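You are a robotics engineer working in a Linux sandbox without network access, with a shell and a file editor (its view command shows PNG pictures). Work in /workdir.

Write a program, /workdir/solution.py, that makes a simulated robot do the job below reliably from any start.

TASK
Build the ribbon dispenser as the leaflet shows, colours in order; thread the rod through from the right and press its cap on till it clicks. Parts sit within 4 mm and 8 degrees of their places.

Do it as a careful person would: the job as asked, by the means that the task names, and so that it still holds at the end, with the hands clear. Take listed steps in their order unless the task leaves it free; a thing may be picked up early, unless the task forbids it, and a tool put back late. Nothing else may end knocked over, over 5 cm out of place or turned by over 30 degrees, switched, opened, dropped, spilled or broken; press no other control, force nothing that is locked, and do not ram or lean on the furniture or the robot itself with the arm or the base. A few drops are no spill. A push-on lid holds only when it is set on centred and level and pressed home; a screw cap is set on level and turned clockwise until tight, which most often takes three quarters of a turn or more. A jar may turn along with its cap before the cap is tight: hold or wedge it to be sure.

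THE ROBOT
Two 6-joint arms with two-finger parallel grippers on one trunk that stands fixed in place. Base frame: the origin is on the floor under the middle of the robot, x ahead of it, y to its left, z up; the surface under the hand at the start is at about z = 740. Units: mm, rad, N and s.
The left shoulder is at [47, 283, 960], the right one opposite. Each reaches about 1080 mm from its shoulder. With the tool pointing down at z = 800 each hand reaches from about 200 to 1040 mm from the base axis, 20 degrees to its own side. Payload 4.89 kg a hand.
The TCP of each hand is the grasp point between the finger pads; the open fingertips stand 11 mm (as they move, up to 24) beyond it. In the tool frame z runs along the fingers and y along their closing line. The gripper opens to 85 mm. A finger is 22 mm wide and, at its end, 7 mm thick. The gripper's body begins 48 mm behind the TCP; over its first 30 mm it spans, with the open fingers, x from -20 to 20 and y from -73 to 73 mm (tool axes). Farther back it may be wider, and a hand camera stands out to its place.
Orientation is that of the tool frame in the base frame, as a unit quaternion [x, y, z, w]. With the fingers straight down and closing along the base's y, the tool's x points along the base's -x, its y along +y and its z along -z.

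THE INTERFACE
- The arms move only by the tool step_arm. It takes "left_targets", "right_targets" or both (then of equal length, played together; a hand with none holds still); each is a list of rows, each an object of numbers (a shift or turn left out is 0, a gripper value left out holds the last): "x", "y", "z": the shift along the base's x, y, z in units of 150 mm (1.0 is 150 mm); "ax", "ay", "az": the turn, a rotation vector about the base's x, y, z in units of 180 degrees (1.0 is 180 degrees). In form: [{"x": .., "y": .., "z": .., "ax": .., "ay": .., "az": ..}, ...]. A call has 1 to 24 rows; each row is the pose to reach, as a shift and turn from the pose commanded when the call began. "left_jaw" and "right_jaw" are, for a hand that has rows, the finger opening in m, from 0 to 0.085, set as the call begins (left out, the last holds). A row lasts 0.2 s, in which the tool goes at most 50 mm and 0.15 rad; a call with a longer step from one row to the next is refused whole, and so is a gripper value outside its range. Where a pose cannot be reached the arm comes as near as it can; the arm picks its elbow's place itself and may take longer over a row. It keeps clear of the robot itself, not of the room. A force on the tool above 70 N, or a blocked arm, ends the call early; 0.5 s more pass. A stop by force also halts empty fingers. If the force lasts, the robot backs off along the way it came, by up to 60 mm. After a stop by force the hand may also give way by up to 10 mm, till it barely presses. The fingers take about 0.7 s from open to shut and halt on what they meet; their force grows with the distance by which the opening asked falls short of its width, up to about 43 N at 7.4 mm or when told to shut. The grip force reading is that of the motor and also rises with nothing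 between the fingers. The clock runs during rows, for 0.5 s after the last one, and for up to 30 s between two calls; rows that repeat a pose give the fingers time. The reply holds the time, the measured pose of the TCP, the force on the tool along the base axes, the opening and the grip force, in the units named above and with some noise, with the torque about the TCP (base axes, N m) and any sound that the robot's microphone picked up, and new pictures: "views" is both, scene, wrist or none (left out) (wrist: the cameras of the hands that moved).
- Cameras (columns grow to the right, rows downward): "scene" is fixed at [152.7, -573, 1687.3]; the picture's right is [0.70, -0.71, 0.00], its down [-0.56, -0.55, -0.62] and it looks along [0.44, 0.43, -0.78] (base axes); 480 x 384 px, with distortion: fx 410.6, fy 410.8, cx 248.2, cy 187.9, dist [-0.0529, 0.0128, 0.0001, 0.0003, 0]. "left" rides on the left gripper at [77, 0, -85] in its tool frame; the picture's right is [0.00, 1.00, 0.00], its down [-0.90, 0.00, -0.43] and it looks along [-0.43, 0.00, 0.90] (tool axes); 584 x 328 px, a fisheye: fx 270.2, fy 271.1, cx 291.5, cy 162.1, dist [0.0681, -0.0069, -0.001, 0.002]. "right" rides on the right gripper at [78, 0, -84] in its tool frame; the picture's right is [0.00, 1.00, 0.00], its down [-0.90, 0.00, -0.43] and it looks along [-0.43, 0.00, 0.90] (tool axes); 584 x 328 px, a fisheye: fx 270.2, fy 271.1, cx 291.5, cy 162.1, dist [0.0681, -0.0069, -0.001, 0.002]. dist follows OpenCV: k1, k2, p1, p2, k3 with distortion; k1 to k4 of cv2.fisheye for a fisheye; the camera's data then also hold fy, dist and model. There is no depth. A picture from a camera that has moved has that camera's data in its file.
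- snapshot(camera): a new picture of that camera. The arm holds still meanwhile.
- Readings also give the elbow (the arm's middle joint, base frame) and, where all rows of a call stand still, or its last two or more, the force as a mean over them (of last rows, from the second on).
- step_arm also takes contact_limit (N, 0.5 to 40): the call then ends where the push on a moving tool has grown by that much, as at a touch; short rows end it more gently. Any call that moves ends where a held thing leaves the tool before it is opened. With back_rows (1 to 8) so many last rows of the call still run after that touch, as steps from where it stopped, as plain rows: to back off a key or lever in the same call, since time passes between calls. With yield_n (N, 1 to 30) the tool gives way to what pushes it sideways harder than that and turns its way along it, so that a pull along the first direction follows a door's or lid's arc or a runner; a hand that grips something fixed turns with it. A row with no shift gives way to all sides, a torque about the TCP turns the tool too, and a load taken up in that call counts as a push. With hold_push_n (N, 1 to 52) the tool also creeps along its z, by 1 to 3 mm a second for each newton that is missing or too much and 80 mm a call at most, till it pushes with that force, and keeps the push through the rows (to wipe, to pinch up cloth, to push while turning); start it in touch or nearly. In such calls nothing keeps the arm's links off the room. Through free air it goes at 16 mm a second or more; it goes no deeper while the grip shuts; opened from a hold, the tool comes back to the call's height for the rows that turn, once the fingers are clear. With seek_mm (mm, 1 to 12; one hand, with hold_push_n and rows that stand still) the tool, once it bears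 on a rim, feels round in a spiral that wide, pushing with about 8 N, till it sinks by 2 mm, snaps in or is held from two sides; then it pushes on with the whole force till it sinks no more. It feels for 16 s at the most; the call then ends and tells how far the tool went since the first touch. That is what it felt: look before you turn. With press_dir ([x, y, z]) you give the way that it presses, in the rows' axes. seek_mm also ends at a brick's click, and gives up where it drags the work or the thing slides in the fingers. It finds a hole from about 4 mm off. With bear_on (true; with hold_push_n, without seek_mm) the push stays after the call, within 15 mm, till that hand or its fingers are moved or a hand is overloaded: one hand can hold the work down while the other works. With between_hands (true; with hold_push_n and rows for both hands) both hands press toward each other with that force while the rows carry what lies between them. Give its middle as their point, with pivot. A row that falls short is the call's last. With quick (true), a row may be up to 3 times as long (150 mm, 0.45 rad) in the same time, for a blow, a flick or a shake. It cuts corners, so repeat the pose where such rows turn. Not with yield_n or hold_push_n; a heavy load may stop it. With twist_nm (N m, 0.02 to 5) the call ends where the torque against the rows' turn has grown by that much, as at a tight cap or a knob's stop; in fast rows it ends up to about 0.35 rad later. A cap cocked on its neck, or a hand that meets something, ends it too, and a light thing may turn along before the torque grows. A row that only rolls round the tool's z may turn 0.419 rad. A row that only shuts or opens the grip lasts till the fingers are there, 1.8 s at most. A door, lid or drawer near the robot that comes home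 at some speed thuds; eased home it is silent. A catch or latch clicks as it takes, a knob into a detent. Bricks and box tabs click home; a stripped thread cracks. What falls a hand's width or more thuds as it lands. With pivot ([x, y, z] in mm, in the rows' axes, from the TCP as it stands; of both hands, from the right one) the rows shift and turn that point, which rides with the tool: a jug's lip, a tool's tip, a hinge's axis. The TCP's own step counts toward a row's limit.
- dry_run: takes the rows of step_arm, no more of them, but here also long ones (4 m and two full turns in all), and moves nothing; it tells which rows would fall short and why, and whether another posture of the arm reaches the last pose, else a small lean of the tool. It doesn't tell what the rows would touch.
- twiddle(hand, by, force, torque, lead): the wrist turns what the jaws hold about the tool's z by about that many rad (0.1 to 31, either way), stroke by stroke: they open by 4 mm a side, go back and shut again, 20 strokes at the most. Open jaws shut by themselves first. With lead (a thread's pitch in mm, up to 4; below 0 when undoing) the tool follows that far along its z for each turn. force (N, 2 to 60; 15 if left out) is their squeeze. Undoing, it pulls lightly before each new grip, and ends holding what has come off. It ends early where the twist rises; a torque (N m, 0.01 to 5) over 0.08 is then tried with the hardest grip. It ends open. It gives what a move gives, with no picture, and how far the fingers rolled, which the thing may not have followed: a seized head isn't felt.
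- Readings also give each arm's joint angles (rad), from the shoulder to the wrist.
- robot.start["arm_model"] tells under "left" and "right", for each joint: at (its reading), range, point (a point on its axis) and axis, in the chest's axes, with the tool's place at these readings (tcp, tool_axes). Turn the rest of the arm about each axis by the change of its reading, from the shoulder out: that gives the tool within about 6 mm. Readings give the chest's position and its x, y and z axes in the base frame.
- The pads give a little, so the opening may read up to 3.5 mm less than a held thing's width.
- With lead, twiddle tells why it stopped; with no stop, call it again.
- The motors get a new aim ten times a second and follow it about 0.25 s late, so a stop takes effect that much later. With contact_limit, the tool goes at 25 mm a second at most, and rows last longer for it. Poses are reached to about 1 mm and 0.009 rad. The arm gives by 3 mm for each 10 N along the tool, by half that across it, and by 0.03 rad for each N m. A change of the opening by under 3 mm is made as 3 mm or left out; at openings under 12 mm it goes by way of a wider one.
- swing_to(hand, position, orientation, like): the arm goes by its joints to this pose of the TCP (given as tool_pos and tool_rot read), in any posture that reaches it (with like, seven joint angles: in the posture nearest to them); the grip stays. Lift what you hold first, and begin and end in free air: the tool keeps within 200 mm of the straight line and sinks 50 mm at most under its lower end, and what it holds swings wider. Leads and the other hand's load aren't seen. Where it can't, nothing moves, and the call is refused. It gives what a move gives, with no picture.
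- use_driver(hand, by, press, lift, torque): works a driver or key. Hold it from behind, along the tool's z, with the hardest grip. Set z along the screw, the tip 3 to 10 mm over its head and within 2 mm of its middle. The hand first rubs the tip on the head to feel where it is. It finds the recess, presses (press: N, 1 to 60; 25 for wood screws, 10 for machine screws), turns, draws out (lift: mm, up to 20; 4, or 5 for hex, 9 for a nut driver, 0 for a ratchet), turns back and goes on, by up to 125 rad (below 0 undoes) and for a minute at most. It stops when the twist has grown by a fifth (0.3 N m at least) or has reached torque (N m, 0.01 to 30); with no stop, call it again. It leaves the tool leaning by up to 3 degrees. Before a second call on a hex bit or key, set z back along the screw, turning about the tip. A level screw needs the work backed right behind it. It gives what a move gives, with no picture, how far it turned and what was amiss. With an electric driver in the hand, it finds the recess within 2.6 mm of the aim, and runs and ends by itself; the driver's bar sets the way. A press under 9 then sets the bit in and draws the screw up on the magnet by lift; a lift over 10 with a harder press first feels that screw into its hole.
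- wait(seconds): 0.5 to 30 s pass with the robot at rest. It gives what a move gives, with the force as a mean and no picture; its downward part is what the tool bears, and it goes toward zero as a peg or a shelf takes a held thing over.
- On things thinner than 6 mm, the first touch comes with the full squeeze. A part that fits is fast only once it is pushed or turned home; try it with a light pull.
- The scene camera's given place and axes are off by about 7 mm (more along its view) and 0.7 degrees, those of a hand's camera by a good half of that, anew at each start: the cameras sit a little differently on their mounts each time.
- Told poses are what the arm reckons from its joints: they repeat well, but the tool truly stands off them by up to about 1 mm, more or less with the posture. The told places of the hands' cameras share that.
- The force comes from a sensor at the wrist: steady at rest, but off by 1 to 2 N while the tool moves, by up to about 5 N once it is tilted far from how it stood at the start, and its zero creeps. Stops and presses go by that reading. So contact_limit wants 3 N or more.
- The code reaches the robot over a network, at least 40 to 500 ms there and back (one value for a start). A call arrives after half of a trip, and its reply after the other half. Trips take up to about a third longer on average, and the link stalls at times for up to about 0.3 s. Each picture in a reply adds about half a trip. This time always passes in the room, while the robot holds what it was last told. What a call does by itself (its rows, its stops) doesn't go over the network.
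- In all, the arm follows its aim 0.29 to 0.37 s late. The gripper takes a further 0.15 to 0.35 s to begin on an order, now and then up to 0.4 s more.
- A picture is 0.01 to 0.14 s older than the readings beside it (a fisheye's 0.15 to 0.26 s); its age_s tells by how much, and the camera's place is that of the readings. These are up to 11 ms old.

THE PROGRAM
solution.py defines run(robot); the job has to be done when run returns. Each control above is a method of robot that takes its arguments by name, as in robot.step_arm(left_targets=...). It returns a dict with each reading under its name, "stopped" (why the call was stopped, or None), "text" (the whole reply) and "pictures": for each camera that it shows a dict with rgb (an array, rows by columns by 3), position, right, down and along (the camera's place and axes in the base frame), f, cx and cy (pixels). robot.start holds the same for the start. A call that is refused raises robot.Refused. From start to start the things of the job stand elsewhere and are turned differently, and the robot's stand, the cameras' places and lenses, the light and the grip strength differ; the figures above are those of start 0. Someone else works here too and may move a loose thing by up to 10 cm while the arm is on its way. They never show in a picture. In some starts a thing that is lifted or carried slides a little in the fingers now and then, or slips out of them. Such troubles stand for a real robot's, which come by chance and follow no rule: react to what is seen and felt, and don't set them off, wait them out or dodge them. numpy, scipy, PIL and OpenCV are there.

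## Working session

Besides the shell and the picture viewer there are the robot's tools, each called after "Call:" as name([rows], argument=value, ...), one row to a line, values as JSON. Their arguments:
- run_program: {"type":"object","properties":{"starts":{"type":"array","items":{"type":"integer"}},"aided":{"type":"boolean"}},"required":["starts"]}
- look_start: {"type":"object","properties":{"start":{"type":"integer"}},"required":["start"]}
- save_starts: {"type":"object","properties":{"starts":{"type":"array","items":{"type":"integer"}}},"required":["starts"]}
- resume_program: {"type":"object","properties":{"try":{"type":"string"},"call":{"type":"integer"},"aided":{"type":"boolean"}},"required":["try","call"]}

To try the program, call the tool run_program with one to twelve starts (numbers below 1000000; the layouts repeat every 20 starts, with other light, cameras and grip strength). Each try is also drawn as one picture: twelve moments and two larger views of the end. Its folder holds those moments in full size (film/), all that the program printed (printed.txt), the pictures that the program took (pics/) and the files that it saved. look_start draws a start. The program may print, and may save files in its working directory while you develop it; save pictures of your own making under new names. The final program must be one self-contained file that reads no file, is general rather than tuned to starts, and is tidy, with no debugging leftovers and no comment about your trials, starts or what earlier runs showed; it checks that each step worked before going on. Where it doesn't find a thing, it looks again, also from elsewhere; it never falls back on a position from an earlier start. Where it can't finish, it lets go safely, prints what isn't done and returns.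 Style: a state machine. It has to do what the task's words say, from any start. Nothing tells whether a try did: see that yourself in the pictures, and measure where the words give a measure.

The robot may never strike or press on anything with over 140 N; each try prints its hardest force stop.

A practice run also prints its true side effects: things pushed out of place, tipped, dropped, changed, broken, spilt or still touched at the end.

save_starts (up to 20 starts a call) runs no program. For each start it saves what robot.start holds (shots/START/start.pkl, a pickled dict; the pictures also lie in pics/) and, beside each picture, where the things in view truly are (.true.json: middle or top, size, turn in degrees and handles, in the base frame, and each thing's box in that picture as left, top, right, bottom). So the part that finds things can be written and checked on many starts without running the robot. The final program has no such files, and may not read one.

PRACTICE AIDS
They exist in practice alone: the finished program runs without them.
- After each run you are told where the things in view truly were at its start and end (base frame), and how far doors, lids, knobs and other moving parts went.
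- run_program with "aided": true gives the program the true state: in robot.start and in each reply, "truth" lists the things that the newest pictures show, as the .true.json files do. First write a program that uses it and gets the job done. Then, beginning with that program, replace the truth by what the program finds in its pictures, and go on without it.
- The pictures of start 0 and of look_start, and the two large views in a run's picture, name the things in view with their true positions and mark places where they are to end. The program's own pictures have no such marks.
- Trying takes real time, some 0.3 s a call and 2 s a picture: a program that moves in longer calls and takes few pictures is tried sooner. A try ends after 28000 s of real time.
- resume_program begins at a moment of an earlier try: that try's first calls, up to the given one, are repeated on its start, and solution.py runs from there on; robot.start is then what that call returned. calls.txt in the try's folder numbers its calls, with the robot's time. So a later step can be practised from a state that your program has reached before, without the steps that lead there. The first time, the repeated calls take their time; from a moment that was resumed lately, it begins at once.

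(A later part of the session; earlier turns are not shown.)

```bash
cd /workdir && cat src/h_*.py
```

```text
# ====================================================================== seeing where things are

WORK_AREA = (350, 1050, -680, 600)


class Surveyor(Bench):
    """Keeps the known poses of things in step with what the cameras show."""

    def overview(self, x):
        views = []
        for yaw, stations in ((-80, ((self.left, 430), (self.right, -150))), (80, ((self.right, -430), (self.left, 150)))):
            for hand, y in stations:
                rotation = turn(Z, yaw) @ lean(-12)
                self.travel(hand, shift(*([x, y, 1200] - carry(rotation, CAMERA_IN_TOOL[:3, 3]))) @ rotation, 85)
            views += [self.left.look(), self.right.look()]
        return views

    def calibrate(self, hand, board, far_views):
        """Finds how the camera truly sits, from a board's edges and the fingertips."""
        self.park(hand.partner)
        views = [self.look_at(hand, carry(board.pose, [0, 0, BOARD_TOP]) + offset, yaw, tilt, distance)
                 for offset, distance, yaw, tilt in (([-20, 60, 0], 260, -60, -12), ([-70, 0, 0], 240, 0, 15),
                                                     ([-20, -60, 0], 260, 60, -12))]
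        used = views + [view for view in far_views if view.camera is hand.camera]
        fit = Fit(used, BOARD, board.pose, spread((8, 8, 0), (0, 0, 2))).refine((12, 10), hand.camera)
        fit.refine((8, 5, 3, 2), hand.camera).refine((4, 3, 2, 2), hand.camera, fingers=True)
        if fit.score < 0.62:
            raise Setback(f"the {board.name} does not fit the pictures")
        board.put(fit.pose)
        for view in used:
            view.free = view.free_pixels()
        return views

    def map_table(self, x):
        """Finds the leaflet, the boards and all parts, from a row of viewpoints so far ahead."""
        self.things, self.lost = [], []
        self.left.camera, self.right.camera = Camera(), Camera()
        views, yaws = self.overview(x), range(-120, -59, 3)
        self.things = [Thing("leaflet", LEAFLET, on_table(find(views, LEAFLET_STENCIL, (700, 1150, -400, 350), yaws)[1]))]
        self.boards = [Board(name, on_table(find(views, BOARD_STENCIL, area, yaws, self.shapes())[1]))
                       for name, area in (("divider board", (460, 920, 50, 540)), ("ribbon board", (460, 920, -560, -100)))]
        views += self.calibrate(self.left, self.boards[0], views) + self.calibrate(self.right, self.boards[1], views)
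        self.park(self.right)
        self.list_parts(*self.boards)
        self.things += [*self.plates, self.rod]
        for part in (*self.rolls, self.base, self.guide, self.cap):
            guesses = part.guesses(views, WORK_AREA, self.shapes())
            if guesses:
                where, part.freedom = min(guesses, key=lambda guess: abs(self.afloat(part, guess[0])) * (part is self.cap))
                part.put(where)
            else:
                self.lose(part, (self.boards[0].middle + self.boards[1].middle) / 2)
            self.things.append(part)
        self.things += [*self.boards, Thing("cradles", CRADLES, self.boards[1].pose).attach(self.boards[1])]
        self.front = front_edge(views[:4], self.shapes())

    def list_parts(self, dividers, ribbons):
        def plate(name, shape, stand, x):
            return Plate(name, shape, dividers.pose @ shift(*stand, BOARD_TOP - SLOT_DEPTH), self.left,
                         shift(x, SLOT_Y, BASE_TOP - SLOT_DEPTH)).attach(dividers)

        self.base = Base("base", BASE, EYE, self.left)
        self.plates = [plate("end plate", END_PLATE, stand, x) for stand, x in zip(END_PLATE_STANDS, (END_X, -END_X))]
        self.plates += [plate("divider", DIVIDER, stand, x) for stand, x in zip(DIVIDER_STANDS, DIVIDER_XS)]
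        self.rolls = [Roll(colour, self.right) for colour in ROLL_XS]
        self.rod = Rod(ribbons.pose @ shift(*ROD_STAND), self.right).attach(ribbons)
        self.cap, self.guide = Cap(self.left), Guide(self.left)
        self.parts = [self.base, *self.plates, *self.rolls, self.rod, self.cap, self.guide]

    def lose(self, part, near=None):
        """Notes that a part has to be searched for."""
        part.put(part.pose if near is None else part.shape.standing(part.rests[0], self.ground(near)))
        part.freedom = part.loose(part.pose)
        if part not in self.lost:
            self.lost.append(part)

    # ---- parts at rest

    def afloat(self, part, where):
        """How high a part's bottom is over the ground under its middle."""
        return part.shape.bottom(where) - self.ground(carry(where, part.shape.middle))[2]

    def gap_round(self, part, where, limit=40.0, without=()):
        """The least distance of a part at a pose from the other things; negative where it is in one."""
        others = self.shapes([part, *self.riders(part), *without])
        return min(room_between(part.shape, where, shape, other, limit) for shape, other in others)

    def fit(self, part, views, guess, freedom, play=1.0):
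        riders = self.riders(part)
        blockers = self.shapes([part, *riders]) + [(rider.shape, guess @ rider.place) for rider in riders]
        return Fit(views, part.shape, guess, freedom, blockers, play).solve()

    def hunt(self, part, views, centre, reach):
        """Fits of a part at the places and attitudes where edges suggest that it may have landed."""
        covers = self.shapes([part, *self.riders(part), self.base, *self.boards])
        tried = []
        for where in EdgeField(views, centre, reach, part.shape, covers).poses(part.landings()):
            middle = carry(where, part.shape.middle)
            alike = [other for other in tried if np.linalg.norm(carry(other, part.shape.middle) - middle) < 20]
            if len(tried) < 14 and len(alike) < 5 and all(apart(where, other)[1] > 20 for other in alike) \
                    and self.gap_round(part, where) > -5:
                tried.append(where)
        fits = [self.fit(part, views, where, part.loose(where)) for where in tried]
        return [fit for fit in fits if fit.count > 0.15 * len(part.shape.points) and self.gap_round(part, fit.pose) > -4
                and part.shape.bottom(fit.pose) > TABLE_Z - 5]

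    def settle(self, part, fit):
        """Takes a fit as a part's pose; or the part as lying flat on the ground, if that fits about as well."""
        where = part.squared(fit.pose)
        part.put(where)
        part.freedom = 0.7 * part.loose(where)
        up = min((rest[2, :3] for rest in part.rests), key=lambda up: angle_between(up, where[2, :3]))
        if angle_between(up, where[2, :3]) < 20 and abs(self.afloat(part, where)) < 9:
            rotation = swing(where[:3, :3] @ up, Z) @ pose(rotation=where[:3, :3])
            lying = part.shape.standing(rotation, self.ground(part.middle))
            flat_fit = self.fit(part, fit.views, lying, part.planar(lying))
            if flat_fit.score > fit.score - 0.06 and self.gap_round(part, flat_fit.pose) > -2.5:
                part.put(flat_fit.pose)
                part.freedom = flat_fit.freedom

    def find_part(self, part, centre, distance=220.0, reach=130.0):
        """Looks at a place from two sides and updates the pose of a part that is near it. Returns the pictures."""
        hand = min((self.left, self.right), key=lambda hand: (hand.load is self.rod, hand.load is not None,
                                                              -hand.sign * centre[1] - 400 * (hand is part.hand)))
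        views = [self.look_at(hand, centre, yaw, -8, distance) for yaw in (-45, 45)]
        covers = self.shapes([part, *self.riders(part), *self.boards])
        guesses = part.guesses(views, around(centre, reach), covers)
        guesses += [(part.pose, part.freedom)] * bool(np.linalg.norm(part.middle - centre) < reach)
        fits = [self.fit(part, views, *guess) for guess in guesses]
        if all(fit.score < part.good_fit + 0.08 for fit in fits):
            fits += self.hunt(part, views, centre, reach)
        best = max(fits, key=lambda fit: fit.merit, default=None)
        if best is None or best.score < part.good_fit:
            raise Lost(part)
        if part.parent and best.freedom is part.freedom:
            part.put(best.pose, part.parent)
        else:
            self.settle(part, best)
        return views

    def track(self, thing, views):
        """Updates the pose of the base or of a board from pictures. Returns these, lined up with it."""
        for scale in (1, 4):
            fit = self.fit(thing, views, thing.pose, scale * thing.planar(thing.pose))
            if fit.score > thing.good_fit:
                thing.put(fit.pose)
                return fit.views
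        raise Lost(thing)

    # ---- parts in a hand or in their seats

    def watch(self, part):
        """Both cameras measure a held part against the base."""
        hand, other = part.hand, part.hand.partner
        nose, mouth = part.watch_points
        point = (carry(part.pose, nose) + carry(self.base.pose, mouth)) / 2
        closes_lengthwise = abs(hand.pose[:3, 1] @ self.base.pose[:3, 0]) > 0.7
        yaw = yaw_of(self.base.pose) + 90 - other.sign * (90 if closes_lengthwise else 10)
        side_view = self.look(other) if other.load else self.look_at(other, point, yaw, part.watch_tilt, 200)
        views = self.track(self.base, [self.look(hand), side_view])
        near, far = (self.fit(part, views, part.pose, scale * part.slip_freedom(), 0.2) for scale in (1, 3))
        fit = far if far.score > near.score + 0.08 else near
        if fit.score < part.good_fit - 0.1:
            raise Setback(f"the {part.name} is not seen in the fingers")
        part.put(fit.pose, hand)

    def seated(self, part, views):
        """Whether pictures show a part in its seat, rather than somewhere near it."""
        seat = self.base.pose @ part.seat
        play = np.c_[spread((0.7, 0.7, 0.7), (1.2, 1.2, 1.2), shift(*part.shape.middle)), np.r_[part.seat[0, :3], 0, 0, 0]]
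        there, near = (self.fit(part, views, seat, freedom, 0.2) for freedom in (play, part.loose(seat)))
        return there.score > 0.45 and there.merit > near.merit - 0.12

    def look_round_base(self):
        hand = self.right if self.left.load else self.left
        yaws = yaw_of(self.base.pose) + 90 + np.array([-45, 45])
        return self.track(self.base, [self.look_at(hand, self.base.middle + 25 * Z, yaw, -20, 230) for yaw in yaws])


# ====================================================================== planning

class Grasp(NamedTuple):
    """A hand with a hold, turned by one of the part's symmetries."""

    merit: float
    hand: Hand
    hold: Hold
    symmetry: np.ndarray

    def tool(self, where):
        return where @ self.symmetry @ self.hold.tool


def above(tool, height=55.0):
    """The pose from which open fingers sink round a part."""
    closing = tool[:3, 1]
    return shift(*(height * unit(Z - closing * closing[2]))) @ tool


class Planner(Surveyor):
    """Chooses grasps, and places to put things."""

    BEST_MERIT = 27.0

    def movable(self, hand, part):
        """What is no obstacle to a hand that goes for a part."""
        return [part, *self.riders(part)] + [hand.partner] * (hand.partner.load is None)

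    def rate(self, hand, part, tool, hold):
        """How good a tool pose at a part is, by room and reach; None where it is impossible."""
        if angle_between(tool[:3, 2], -Z) > 72 or abs(tool[2, 1]) > 0.72:
            return None
        ease = min(hand.posture(where)[0] for where in (tool, above(tool)))
        without, lows, rooms = self.movable(hand, part), [], []
        checks = [(lows, tool, gap, 0, 3) for gap in (hold.width, hold.opening)]
        checks += [(rooms, way, hold.opening, 2, 15) for way in straight(tool, above(tool), 12)]
        for found, where, gap, least, enough in checks:
            found.append(self.room(hand, where, gap, without, enough) if ease > 0 else least)
            if found[-1] <= least:
                return None
        return min(rooms) + 2 * min(lows) + 0.05 * min(ease, 120) - 0.02 * abs(hand.roll(tool)) - hold.cost

    def grasps(self, hand, part, where, holds):
        """The possible grasps of a part at a pose, for the holds in their order."""
        for hold, symmetry in product(holds, part.symmetries):
            merit = self.rate(hand, part, where @ symmetry @ hold.tool, hold)
            if merit is not None:
                yield Grasp(merit, hand, hold, symmetry)

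    def best_grasp(self, hand, part, where, holds):
        best = None
        for hold in sorted(holds, key=lambda hold: hold.cost):
            if best is None or best.merit < self.BEST_MERIT - hold.cost - 5:
                found = list(self.grasps(hand, part, where, [hold])) + [best] * (best is not None)
                best = max(found, key=lambda grasp: grasp.merit, default=None)
        return best

    def seating_holds(self, part, seat):
        """The holds with which its hand can bring a part to a pose and let go."""
        hand, without = part.hand, self.movable(part.hand, part)
        out = shift(*(part.show * self.base.pose[:3, :3] @ part.way_out))
        return [hold for hold in part.holds if angle_between((seat @ hold.tool)[:3, 2], -Z) < 65
                and min(hand.posture(way @ seat @ hold.tool)[0] for way in (EYE, out)) > 0
                and min(self.room(hand, seat @ hold.tool, hold.width + more, without, 2) for more in (0, 10)) > 1]

    def spots(self, part):
        """Clear points of the table or of a board, well apart, the best first."""
        points = np.array([self.ground(point) for point in product(range(480, 831, 25), range(-480, 481, 25), [TABLE_Z])])
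        rooms = np.full(len(points), 120.0)
        for shape, where in self.shapes([part, *self.boards]):
            for solid in shape.solids:
                rooms = np.minimum(rooms, solid.distance(carry(inverse(where), points + 10 * Z)))
        merits = rooms - 0.12 * part.remoteness(points)
        usable = (abs(self.off_boards(points)) > 45) & (points[:, 0] - np.polyval(self.front, points[:, 1]) > 70) & (rooms > 45)
        chosen = []
        for point in points[usable][np.argsort(-merits[usable])]:
            if all(np.linalg.norm(point - other) > 60 for other in chosen):
                chosen.append(point)
        return chosen[:12]

    def clearance(self, part, where):
        """How far a part at a pose is from other things, and from the edges of the table and the boards."""
        skin = carry(where, part.shape.skin)
        off = self.off_boards(skin)
        return min(max(off.min() + 12, 16 - off.max()), (skin[:, 0] - np.polyval(self.front, skin[:, 1])).min() - 10,
                   self.gap_round(part, where, 40, self.boards))

    def free_hands(self, part):
        return [hand for hand in (part.hand, part.hand.partner) if not hand.load]

    def plan_shift(self, part, seating):
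        """A grasp of an awkwardly lying part, and a pose to give it from which it can go to its seat."""
        picks = [self.best_grasp(hand, part, part.pose, [hold]) for hand in self.free_hands(part) for hold in part.holds]
        picks = sorted((pick for pick in picks if pick), key=lambda pick: -pick.merit)
        for rest, spot, spin in product(part.rests[:2] if picks else [], self.spots(part), spins(20)):
            where = part.shape.standing(spin @ rest, spot)
            nearby = (part.shape.standing(turn(Z, yaw) @ spin @ rest, spot) for yaw in (0, -8, 8))
            if self.clearance(part, where) >= 20 and all(any(self.grasps(part.hand, part, near, seating)) for near in nearby):
                for pick in picks:
                    put = self.best_grasp(pick.hand, part, where, [pick.hold])
                    if put:
                        return pick, where @ put.symmetry
        return None, None

    def push_line(self, part, way, height, spin):
        """Poses of shut fingers, with their tips at a height, that come up behind a part and push it along a way."""
        length, direction = np.linalg.norm(way), unit(way)
        facing = swing(X, direction) @ spin @ DOWN @ shift(z=-finger_reach(0))
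        line = [shift(*(np.r_[part.middle[:2], height] + along * direction)) @ facing
                for along in np.arange(-part.shape.radius - 24, length, 3)]
        touching = [room_between(gripper_shape(0), tool, part.shape, part.pose, 1) < -1 for tool in line]
        first = int(np.argmax(touching))
        return line[first - 3:first + int(length / 3)] if first >= 3 else []

    def plan_push(self, part):
        """For a part that no hold can reach: a hand, and the poses with which it pushes the part into the open."""
        raised = shift(z=3) @ part.pose
        least = min(self.gap_round(part, raised), 0) - 1
        ways = [length * (turn(Z, 10) @ spin)[:3, 0] for spin in spins(20) for length in (25, 50, 80)]
        ways = [way for way in ways
                if all(self.gap_round(part, step @ raised, 1) > least for step in straight(EYE, shift(*way), 6))]
        ways.sort(key=lambda way: 0.1 * part.remoteness(part.middle + way) - self.clearance(part, shift(*way) @ part.pose))
        heights = TABLE_Z + 1.5 + np.array([0, BOARD_TOP, BASE_TOP, BASE_TOP + 8])
        for way, height, hand, spin in product(ways, heights, self.free_hands(part), spins(90)):
            line = self.push_line(part, way, height, spin)
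            if line and all(hand.posture(tool)[0] > 5 and self.room(hand, tool, 0, self.movable(hand, part), 2) > 1
                            for tool in line[::2] + straight(line[0], above(line[0]), 15)):
                return hand, line
        raise Setback(f"no way to take the {part.name}")

    def plan(self, part, seat):
        """A grasp, if there is one, and where to set the part down first, if it cannot go straight to its seat."""
        seating = self.seating_holds(part, seat)
        grasp = self.best_grasp(part.hand, part, part.pose, seating)
        return (grasp, None) if grasp else self.plan_shift(part, seating)

    def seat_tool(self, part, out=0.0):
        """The tool pose at which a held part stands so far out of its seat."""
        return self.base.pose @ shift(*(out * part.way_out)) @ part.seat @ inverse(part.place)

    # ---- a site for the base

    def ease_at(self, site):
        """How well the hands reach all seats with the base at a site."""
        parts = (*self.plates[:2], self.rolls[0], self.rolls[-1], self.rod, self.cap, self.guide)
        return min(part.hand.posture(site @ shift(*(out * part.way_out)) @ part.seat @ part.holds[0].tool)[0]
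                   for part in parts for out in (0, part.show))

    def site_merit(self, site):
        """Rates a place for the base: on the table, clear of the boards, with room round it and within reach."""
        corners = carry(site, BASE.solids[0].corners)
        room = min(40, (corners[:, 0] - np.polyval(self.front, corners[:, 1])).min())
        for shape, where in self.shapes([self.base]):
            between = room_between(BASE, site, shape, where, 120)
            if shape in (BOARD, CRADLES) and site is self.base.pose:
                continue
            if between < 5:
                return -np.inf
            room = min(room, between + {BOARD: 25, CRADLES: 25, LEAFLET: -70}.get(shape, 0))
        ease = self.ease_at(site)
        if room < 5 or ease < 12:
            return -np.inf
        return room + 0.3 * min(ease, 60) - 0.3 * abs(wrap(yaw_of(site) + 90)) - 0.05 * abs(site[0, 3] - 640)

    def choose_site(self):
        """Where the base is to stand, facing the robot; None where it is well placed as it is."""
        here = self.base.pose
        middle = (self.boards[0].middle + self.boards[1].middle) / 2
        sites = [flat(middle[0] + dx, middle[1] + dy, TABLE_Z, yaw)
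                 for dx in range(-200, 121, 20) for dy in range(-80, 121, 20) for yaw in (-105, -90, -75)]
        merits = [self.site_merit(site) - 0.03 * apart(site, here)[0] for site in sites]
        level = apart(here, flat(*here[:2, 3], TABLE_Z, yaw_of(here))) < (0.5, 0.5)
        if level and abs(wrap(yaw_of(here) + 90)) < 22 and self.site_merit(here) > max(max(merits) - 20, 0):
            return None
        if max(merits) == -np.inf:
            raise Setback("no room for the base")
        return sites[int(np.argmax(merits))]
```

```bash
cd /workdir && cat src/i_*.py dbg.py
```

```text
# ====================================================================== the state machine

State = Enum("State", "SURVEY NEXT SEARCH LOCATE PUSH TAKE LIFT MOVE_BASE SET_DOWN CARRY LINE_UP LOWER THREAD PRESS RELEASE "
                      "VERIFY FREE_ROD INSPECT RECOVER GIVE_UP DONE")


class Job(Planner):
    """Each state is the method of that name, and returns the state that follows."""

    PATIENCE = 16  # grasps and setbacks, for one part

    def __init__(self, robot):
        super().__init__(robot)
        self.refusal = robot.Refused
        self.parts, self.part, self.views = [], None, []
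        self.hand = None  # the one that works on the part
        self.spot = None  # where the part is to be set down, if not in its seat
        self.trouble, self.attempts = None, 0

    def work(self, state=State.SURVEY):
        while state is not State.DONE:
            if self.attempts > self.PATIENCE and state is State.NEXT:
                state = State.GIVE_UP
            try:
                state = getattr(self, state.name.lower())()
            except (Setback, self.refusal) as trouble:
                print(f"{state.name}: {trouble}")
                self.trouble, state = trouble, State.DONE if state is State.GIVE_UP else State.RECOVER

    # ---- finding

    def survey(self):
        self.map_table((660, 600, 720)[self.attempts % 3])
        return State.NEXT

    def next(self):
        """Picks the step that the state of the work calls for."""
        part = next((part for part in self.parts if not part.done), None)
        if part is not self.part:
            self.part, self.attempts = part, 0
        if self.lost:
            return State.SEARCH
        if self.cap.done and self.right.load is self.rod:
            return State.FREE_ROD
        if part is None:
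            return State.INSPECT
        if part.parent is self.base:
            return State.VERIFY
        if not isinstance(part.parent, Hand):
            return State.LOCATE
        if part is self.base:
            return State.MOVE_BASE
        return State.CARRY if self.spot is None else State.SET_DOWN

    def search(self):
        """Looks for a lost thing where it was last known, and then all over the table."""
        thing = self.lost[0]
        last = self.ground(thing.middle)
        places = [np.array([x, y, TABLE_Z]) for x in (540, 790) for y in (-440, -170, 100, 370)]
        for centre in [last] + sorted(places, key=lambda place: np.linalg.norm(place - last)):
            with suppress(Lost):
                self.find_part(thing, centre, 290, 160)
                self.lost.remove(thing)
                return State.NEXT
        self.attempts += 5
        raise Setback(f"the {thing.name} is nowhere on the table")

    def locate(self):
        part = self.part
        in_its_stand = part in self.plates and part.parent is not None
        self.views = [] if in_its_stand else self.find_part(part, part.middle)
        if part is self.base:
            part.seat = self.choose_site()
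            if part.seat is None:
                part.done = True
                return State.NEXT
        return State.TAKE

    # ---- taking

    def push(self):
        part = self.part
        hand, line = self.plan_push(part)
        self.travel(hand, above(line[0]), 0)
        self.make_way(hand, line[::5], margin=8)
        if hand.feel(line[0], 4, 3) < 2:
            hand.feel(line[-1], 4, 3)
            hand.slide(line[0], 6)
        hand.rise(55)
        self.lose(part)
        return State.NEXT

    def take(self):
        part = self.part
        self.attempts += 1
        grasp, self.spot = self.plan(part, part.seat if part is self.base else self.base.pose @ part.seat)
        if grasp is None:
            return State.PUSH
        self.hand, part.hold = hand, hold = grasp.hand, grasp.hold
        self.travel(hand, above(grasp.tool(part.pose)), hold.opening)
        view = self.look(hand)
        if part in self.plates and part.parent:
            self.track(part.parent, [view])
        fit = self.fit(part, self.views + [view], part.pose, part.freedom)
        latest = Fit([view], part.shape, fit.pose, part.freedom / 3, fit.blockers).refine()
        if latest.score < part.good_fit - 0.1 and latest.count > 15:
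            raise Lost(part)
        part.put(fit.pose, part.parent)
        tool = grasp.tool(part.pose)
        self.make_way(hand, [tool], margin=8)
        hand.slide(above(tool))
        if hand.feel(tool, 6, 4) > 4:
            raise Lost(part)
        hand.unloaded = hand.force
        hand.grip(0)
        if not max(hold.width - 5, 1.5) < hand.gap < hold.width + 2.5:
            hand.grip(hold.opening)
            raise Lost(part)
        part.parent, part.place, hand.load = hand, inverse(hold.tool), part
        if part is self.rod and max(apart(hand.aim, self.seat_tool(part, self.short_of_seat(part)))) < 6:
            return State.THREAD
        return State.MOVE_BASE if part is self.base else State.LIFT

    def lift(self):
        """Draws a part up. Where it jams in a slot and takes its stand along, it is eased loose first."""
        hand = self.hand
        low = hand.aim
        for _ in range(4):
            if hand.feel(shift(z=14) @ low, 3.5, 2.5) < 2 and hand.force[2] - hand.unloaded[2] > -2:
                hand.rise(12)
                return State.NEXT
            hand.slide(low, 4)
            hand.wiggle()
        self.let_go(self.part, None)
        raise Lost(self.part)

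    def let_go(self, part, parent):
        hand = part.parent
        part.attach(parent)
        hand.load = None
        hand.grip(part.hold.width + 12)
        hand.slide(above(hand.aim, 60), 15)

    def put_down(self, part, where):
        """Lowers a part that hangs over a place till it touches, and lets go."""
        hand = part.parent
        hand.feel(shift(z=-4) @ where @ inverse(part.place), 9 if part is self.base else 4, 2.0)
        self.let_go(part, None)
        part.put(where)
        part.freedom = part.loose(where)

    def move_base(self):
        base, hand = self.base, self.base.hand
        start, goal = hand.aim, base.seat @ inverse(base.place)
        for height in (6, 22, 40, 60, 85):
            poses = hand.sweep(shift(z=height) @ start, shift(z=height) @ goal, 20)
            if all(self.room(hand, way, limit=6) > 4.5 for way in poses):
                break
        hand.rise(height, 5)
        hand.go([way for a, b in zip([hand.aim] + poses, poses) for way in straight(a, b, 12, 4.5)])
        self.put_down(base, base.seat)
        return State.LOCATE

    def set_down(self):
        self.travel(self.hand, shift(z=25) @ self.spot @ inverse(self.part.place))
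        self.put_down(self.part, self.spot)
        return State.LOCATE

    # ---- putting in

    def carry(self):
        self.travel(self.hand, self.seat_tool(self.part, self.part.show))
        return State.LINE_UP

    def line_up(self):
        part, hand = self.part, self.hand
        self.watch(part)
        self.make_way(hand, straight(hand.aim, self.seat_tool(part), 30), margin=12)
        hand.slide(self.seat_tool(part, part.show))
        hand.slide(self.seat_tool(part, part.depth + 9), 8)
        return {self.rod: State.THREAD, self.cap: State.PRESS}.get(part, State.LOWER)

    def short_of_seat(self, part):
        return (self.base.pose[:3, :3] @ part.way_out) @ (part.parent.pose - self.seat_tool(part))[:3, 3]

    def back_out(self, part, why):
        self.hand.feel(self.seat_tool(part, part.depth + 9), 8, 3)
        self.hand.slide(self.seat_tool(part, part.show))
        raise Setback(f"the {part.name} {why}")

    def lower(self):
        part, hand = self.part, self.hand
        across, along = self.base.pose[:3, :2].T
        for size in (1.0, 1.6, 2.3, None):
            hand.feel(self.seat_tool(part, -3), 4, 2.5 if part in self.rolls else 1.2)
            if self.short_of_seat(part) < 3:
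                return State.RELEASE
            if size is None or part in self.rolls or self.short_of_seat(part) > part.depth + 3:
                self.back_out(part, "does not go in")
            hand.rub(size * across, min(size, 1.2) * along)

    def thread(self):
        """Feeds the rod in more gently than the base would slide. Where it catches, it tries beside that line."""
        part, hand = self.part, self.hand
        for y, z in ((0, 0), (0, 1.7), (0, -1.7), (1.7, 0), (-1.7, 0)):
            beside = shift(*self.base.pose[:3, :3] @ [0, y, z])
            if y or z:
                hand.feel(beside @ self.seat_tool(part, self.short_of_seat(part) + 6), 8, 2)
            if hand.feel(beside @ self.seat_tool(part), 3.5, 2) < 3:
                self.track(self.base, [self.look(hand), self.look(hand.partner)])
                if self.short_of_seat(part) < 3:
                    part.done = True
                    return State.NEXT
        self.back_out(part, "does not go through")

    def press(self):
        """Presses the cap on the rod, whose head the other hand still holds."""
        part, hand = self.part, self.hand
        clicked = False
        for _ in range(3):
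            hand.feel(self.seat_tool(part, -25), 11, 1.2)
            clicked = "snap" in str(hand.reply.get("heard"))
            if clicked or self.short_of_seat(part) > 5:
                break
        if not clicked:
            hand.slide(self.seat_tool(part, max(0, self.short_of_seat(part))), 2)
            if hand.feel(self.seat_tool(part, part.depth + 9), 6, 1.2) < 6:
                self.back_out(part, "neither clicks nor holds")
        hand.slide(self.seat_tool(part, -1), 2)
        part.done = True
        return State.RELEASE

    def release(self):
        self.let_go(self.part, self.base)
        self.part.place = self.part.seat
        return State.NEXT

    def verify(self):
        part = self.part
        if not self.seated(part, self.track(self.base, [self.look(self.left), self.look(self.right)])) \
                and not self.seated(part, self.look_round_base()):
            raise Lost(part)
        part.done = True
        return State.NEXT

    def free_rod(self):
        self.right.feel(self.seat_tool(self.rod, 0.5), 4, 1)
        self.let_go(self.rod, self.base)
        return State.NEXT

    # ---- ending

    def inspect(self):
        self.park(self.right)
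        views = self.look_round_base()
        in_sight = [part for part in self.parts[1:] if part.shape is not DIVIDER]
        doubtful = [part.name for part in in_sight if not self.seated(part, views)]
        self.park(self.left)
        print("Not seen in place: " + ", ".join(doubtful) if doubtful else "The dispenser is built.")
        return State.DONE

    def recover(self):
        """Takes stock after a setback: what is lost, and what the hands still hold."""
        self.attempts += 1
        if self.attempts > 2 * self.PATIENCE:
            return State.GIVE_UP
        if self.front is None:
            return State.SURVEY
        if isinstance(self.trouble, Lost):
            self.lose(self.trouble.thing)
        for hand in (self.left, self.right):
            hand.send([hand.aim] * 5)
            if hand.load and hand.gap < 1.5:
                self.lose(hand.load)
                hand.load = None
            if not hand.load and hand.pose[2, 3] < TABLE_Z + 110:
                hand.slide(above(hand.aim), 12)
        return State.NEXT

    def give_up(self):
        print("Not done:", ", ".join(part.name for part in self.parts if not part.done) or "the last check" if self.parts
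              else "nothing was found")
        for hand in (self.left, self.right):
            part = hand.load
            if part and not part.done:
                rotation = pose(rotation=part.pose[:3, :3])
                where = part.shape.standing(rotation, self.spots(part)[0])
                self.travel(hand, shift(z=30) @ where @ inverse(part.place))
                self.put_down(part, where)
            elif part:
                self.let_go(part, self.base)
            self.park(hand)
        return State.DONE


def run(robot):
    Job(robot).work()


# ---------------- development wrapper (not part of the final program)
import pickle as _pickle, time as _time, traceback as _tb
_NAMES = {id(BOARD): 'divider board', id(BASE): 'dispenser base', id(END_PLATE): 'end plate', id(DIVIDER): 'plywood divider', id(ROLL): 'taped ribbon roll',
          id(ROD): 'headed rod', id(CAP): 'rod cap', id(GUIDE): 'ribbon guide'}
class _Rec:
    def __init__(s, r):
        s.r = r; s.start = r.start; s.Refused = r.Refused; s.log = []; s.n = 0; s.truth = []; s.keep('start', {}, r.start)
    def keep(s, name, kw, d):
        e = dict(d); e['pictures'] = {k: dict(p, rgb=None) for k, p in (d.get('pictures') or {}).items()}
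        s.log.append((name, kw, e))
        if d.get('pictures'): s.truth = d.get('truth') or []
        snd = [l for l in d.get('text', '').split('\n') if 'sound' in l.lower() or 'heard' in l.lower() or 'microphone' in l.lower()]
        if d.get('stopped') and 'as much as was asked' not in d['stopped'] or snd: print('   #%d' % s.n, str(d.get('stopped'))[:150], snd)
    def __getattr__(s, name):
        def call(**kw):
            s.n += 1
            try: d = getattr(s.r, name)(**kw)
            except s.Refused as e:
                s.log.append((name, kw, {'refused': str(e)})); raise
            s.keep(name, kw, d); return d
        return call
_REC = [None]; FITS = []
_solve = Fit.solve
def _logged(self):
    g = self.pose; _solve(self); rec = _REC[0]; name = _NAMES.get(id(self.shape))
    if name:
        m = carry(self.pose, self.shape.middle); ts = [t for t in rec.truth if t['name'] == name]; s = ''
        if ts:
            t = min(ts, key=lambda t: np.linalg.norm(m - t['centre']))
            s = 'err %s tilt %s' % (np.round(m - t['centre'], 1).tolist(), t['tilt'])
            if name in ('divider board', 'dispenser base', 'ribbon guide', 'end plate', 'plywood divider'): s += ' dyaw %.1f' % ((yaw_of(self.pose) - t['yaw'] + 90) % 180 - 90)
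        d = untwist(inverse(g) @ self.pose)
        print('     f%d #%d %s v%d sc %.2f n%d d%s r%s %s' % (len(FITS), rec.n, name.split()[-1], len(self.views), self.score, self.count, d[:3].round(1).tolist(), np.degrees(d[3:]).round(1).tolist(), s))
    FITS.append(self if getattr(rec.r, 'offline', False) is True else None)
    return self
Fit.solve = _logged
import io as _io, base64 as _b64, zlib as _zlib
_SHAPES = {k: v for k, v in globals().items() if isinstance(v, Shape) or k == 'EYE'}
class _P(_pickle.Pickler):
    def persistent_id(s, o):
        if isinstance(o, _Rec): return 'robot'
        if isinstance(o, type) and o is _REC[0].Refused: return 'refused'
        if isinstance(o, type) and globals().get(o.__name__) is o and o.__module__ == Job.__module__: return 'g:' + o.__name__
        if isinstance(o, View) or isinstance(o, Exception) or isinstance(o, dict) and 'pictures' in o: return 'none'
        if isinstance(o, State): return 's:' + o.name
        return next(('g:' + k for k, v in _SHAPES.items() if v is o), None)
class _U(_pickle.Unpickler):
    def persistent_load(s, k):
        return _REC[0] if k == 'robot' else _REC[0].Refused if k == 'refused' else None if k == 'none' else State[k[2:]] if k[0] == 's' else globals()[k[2:]]
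CKPT = {}; JOB = [None]; _STATE = [None]
def _wrap(state):
    name = state.name.lower(); inner = getattr(Job, name)
    def outer(self):
        JOB[0] = self; rec = _REC[0]; _STATE[0] = name
        if name not in ('next',): print('#%d %s %s' % (rec.n, state.name, self.part.name if self.part else ''))
        if name not in ('survey', 'recover'):
            b = _io.BytesIO(); _P(b).dump((state, self)); CKPT.setdefault(rec.n, _zlib.compress(b.getvalue()))
        return inner(self)
    setattr(Job, name, outer)
for _s in State:
    if _s is not State.DONE: _wrap(_s)
FAULTS = 0; FIRST = [1, 1, 7, 7, 12, 13]
def _trace(name):
    inner = getattr(Hand, name)
    def outer(self, *a, **k):
        r = inner(self, *a, **k); job = JOB[0]
        if job and job.part and self.load is job.part and job.part is not job.base and _STATE[0] in ('lower', 'thread', 'press'):
            print('     %s short %.1f F %s %s' % (name, job.short_of_seat(job.part), (job.base.pose[:3, :3].T @ (self.force - self.unloaded)).round(1), self.reply.get('heard') or ''))
        return r
    setattr(Hand, name, outer)
_trace('feel'); _trace('rub')
_go = Hand.go; _HIT = set(); _RNG = []
def _faulty(self, poses, jaw=None):
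    job = JOB[0]
    if FAULTS and self.load and _STATE[0] in ('carry',) and id(self.load) not in _HIT:
        if not _RNG: _RNG.append(np.random.default_rng(int(abs(job.boards[0].middle[0]) * 1000))); _RNG.append(_RNG[0].choice(FIRST))
        _HIT.add(id(self.load)); r = _RNG[0]
        if job.parts.index(self.load) >= _RNG[1] and r.random() < FAULTS * (2 if self.load in (job.rod, job.cap, job.guide) else 1):
            k = int(r.integers(1, max(2, len(poses) - 1))); load = self.load
            if k > 2: _go(self, poses[:k - 2])
            self.load = None; self.send(poses[max(0, k - 2):k + 3][:20], load.hold.width + 25); self.load = load; self.grip(0)
            print('FAULT: dropped', load.name, 'row', k, 'of', len(poses)); raise Setback('injected slip')
    return _go(self, poses, jaw)
Hand.go = _faulty
_plan = Planner.plan
def _planned(self, part, seat):
    g, spot = _plan(self, part, seat)
    if g is None: print('     plan: none, up', part.pose[2, :3].round(2), part.middle.round()); return g, spot
    k = [h is g.hold for h in part.holds].index(True)
    if k > (part is self.rod) or spot is not None: print('     plan: hold', k, g.hand.side, 'merit %.0f' % g.merit, 'up', part.pose[2, :3].round(2), 'spot', None if spot is None else spot[:3, 3].round())
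    return g, spot
Planner.plan = _planned
RESUME = None
def run(robot):
    rec = _REC[0] = _Rec(robot); t0 = _time.time(); c0 = _time.process_time()
    try:
        if RESUME:
            state, job = _U(_io.BytesIO(_zlib.decompress(_b64.b64decode(RESUME)))).load(); job.views = []; job.attempts = 0
            for h in (job.left, job.right): h.read(robot.start)
            globals().get('experiment', lambda job: job.work(state))(job)
        else: Job(rec).work()
    except Exception: print(_tb.format_exc()[-900:])
    print('END calls', rec.n, 'real %.0f cpu %.0f' % (_time.time() - t0, _time.process_time() - c0), 'clock', [e['clock'] for _, _, e in rec.log if 'clock' in e][-1])
    if getattr(robot, 'offline', False) is not True: print(' ' * 2450 + '.'); _pickle.dump(rec.log, open('log.pkl', 'wb')); _pickle.dump(CKPT, open('ckpt.pkl', 'wb'))
```

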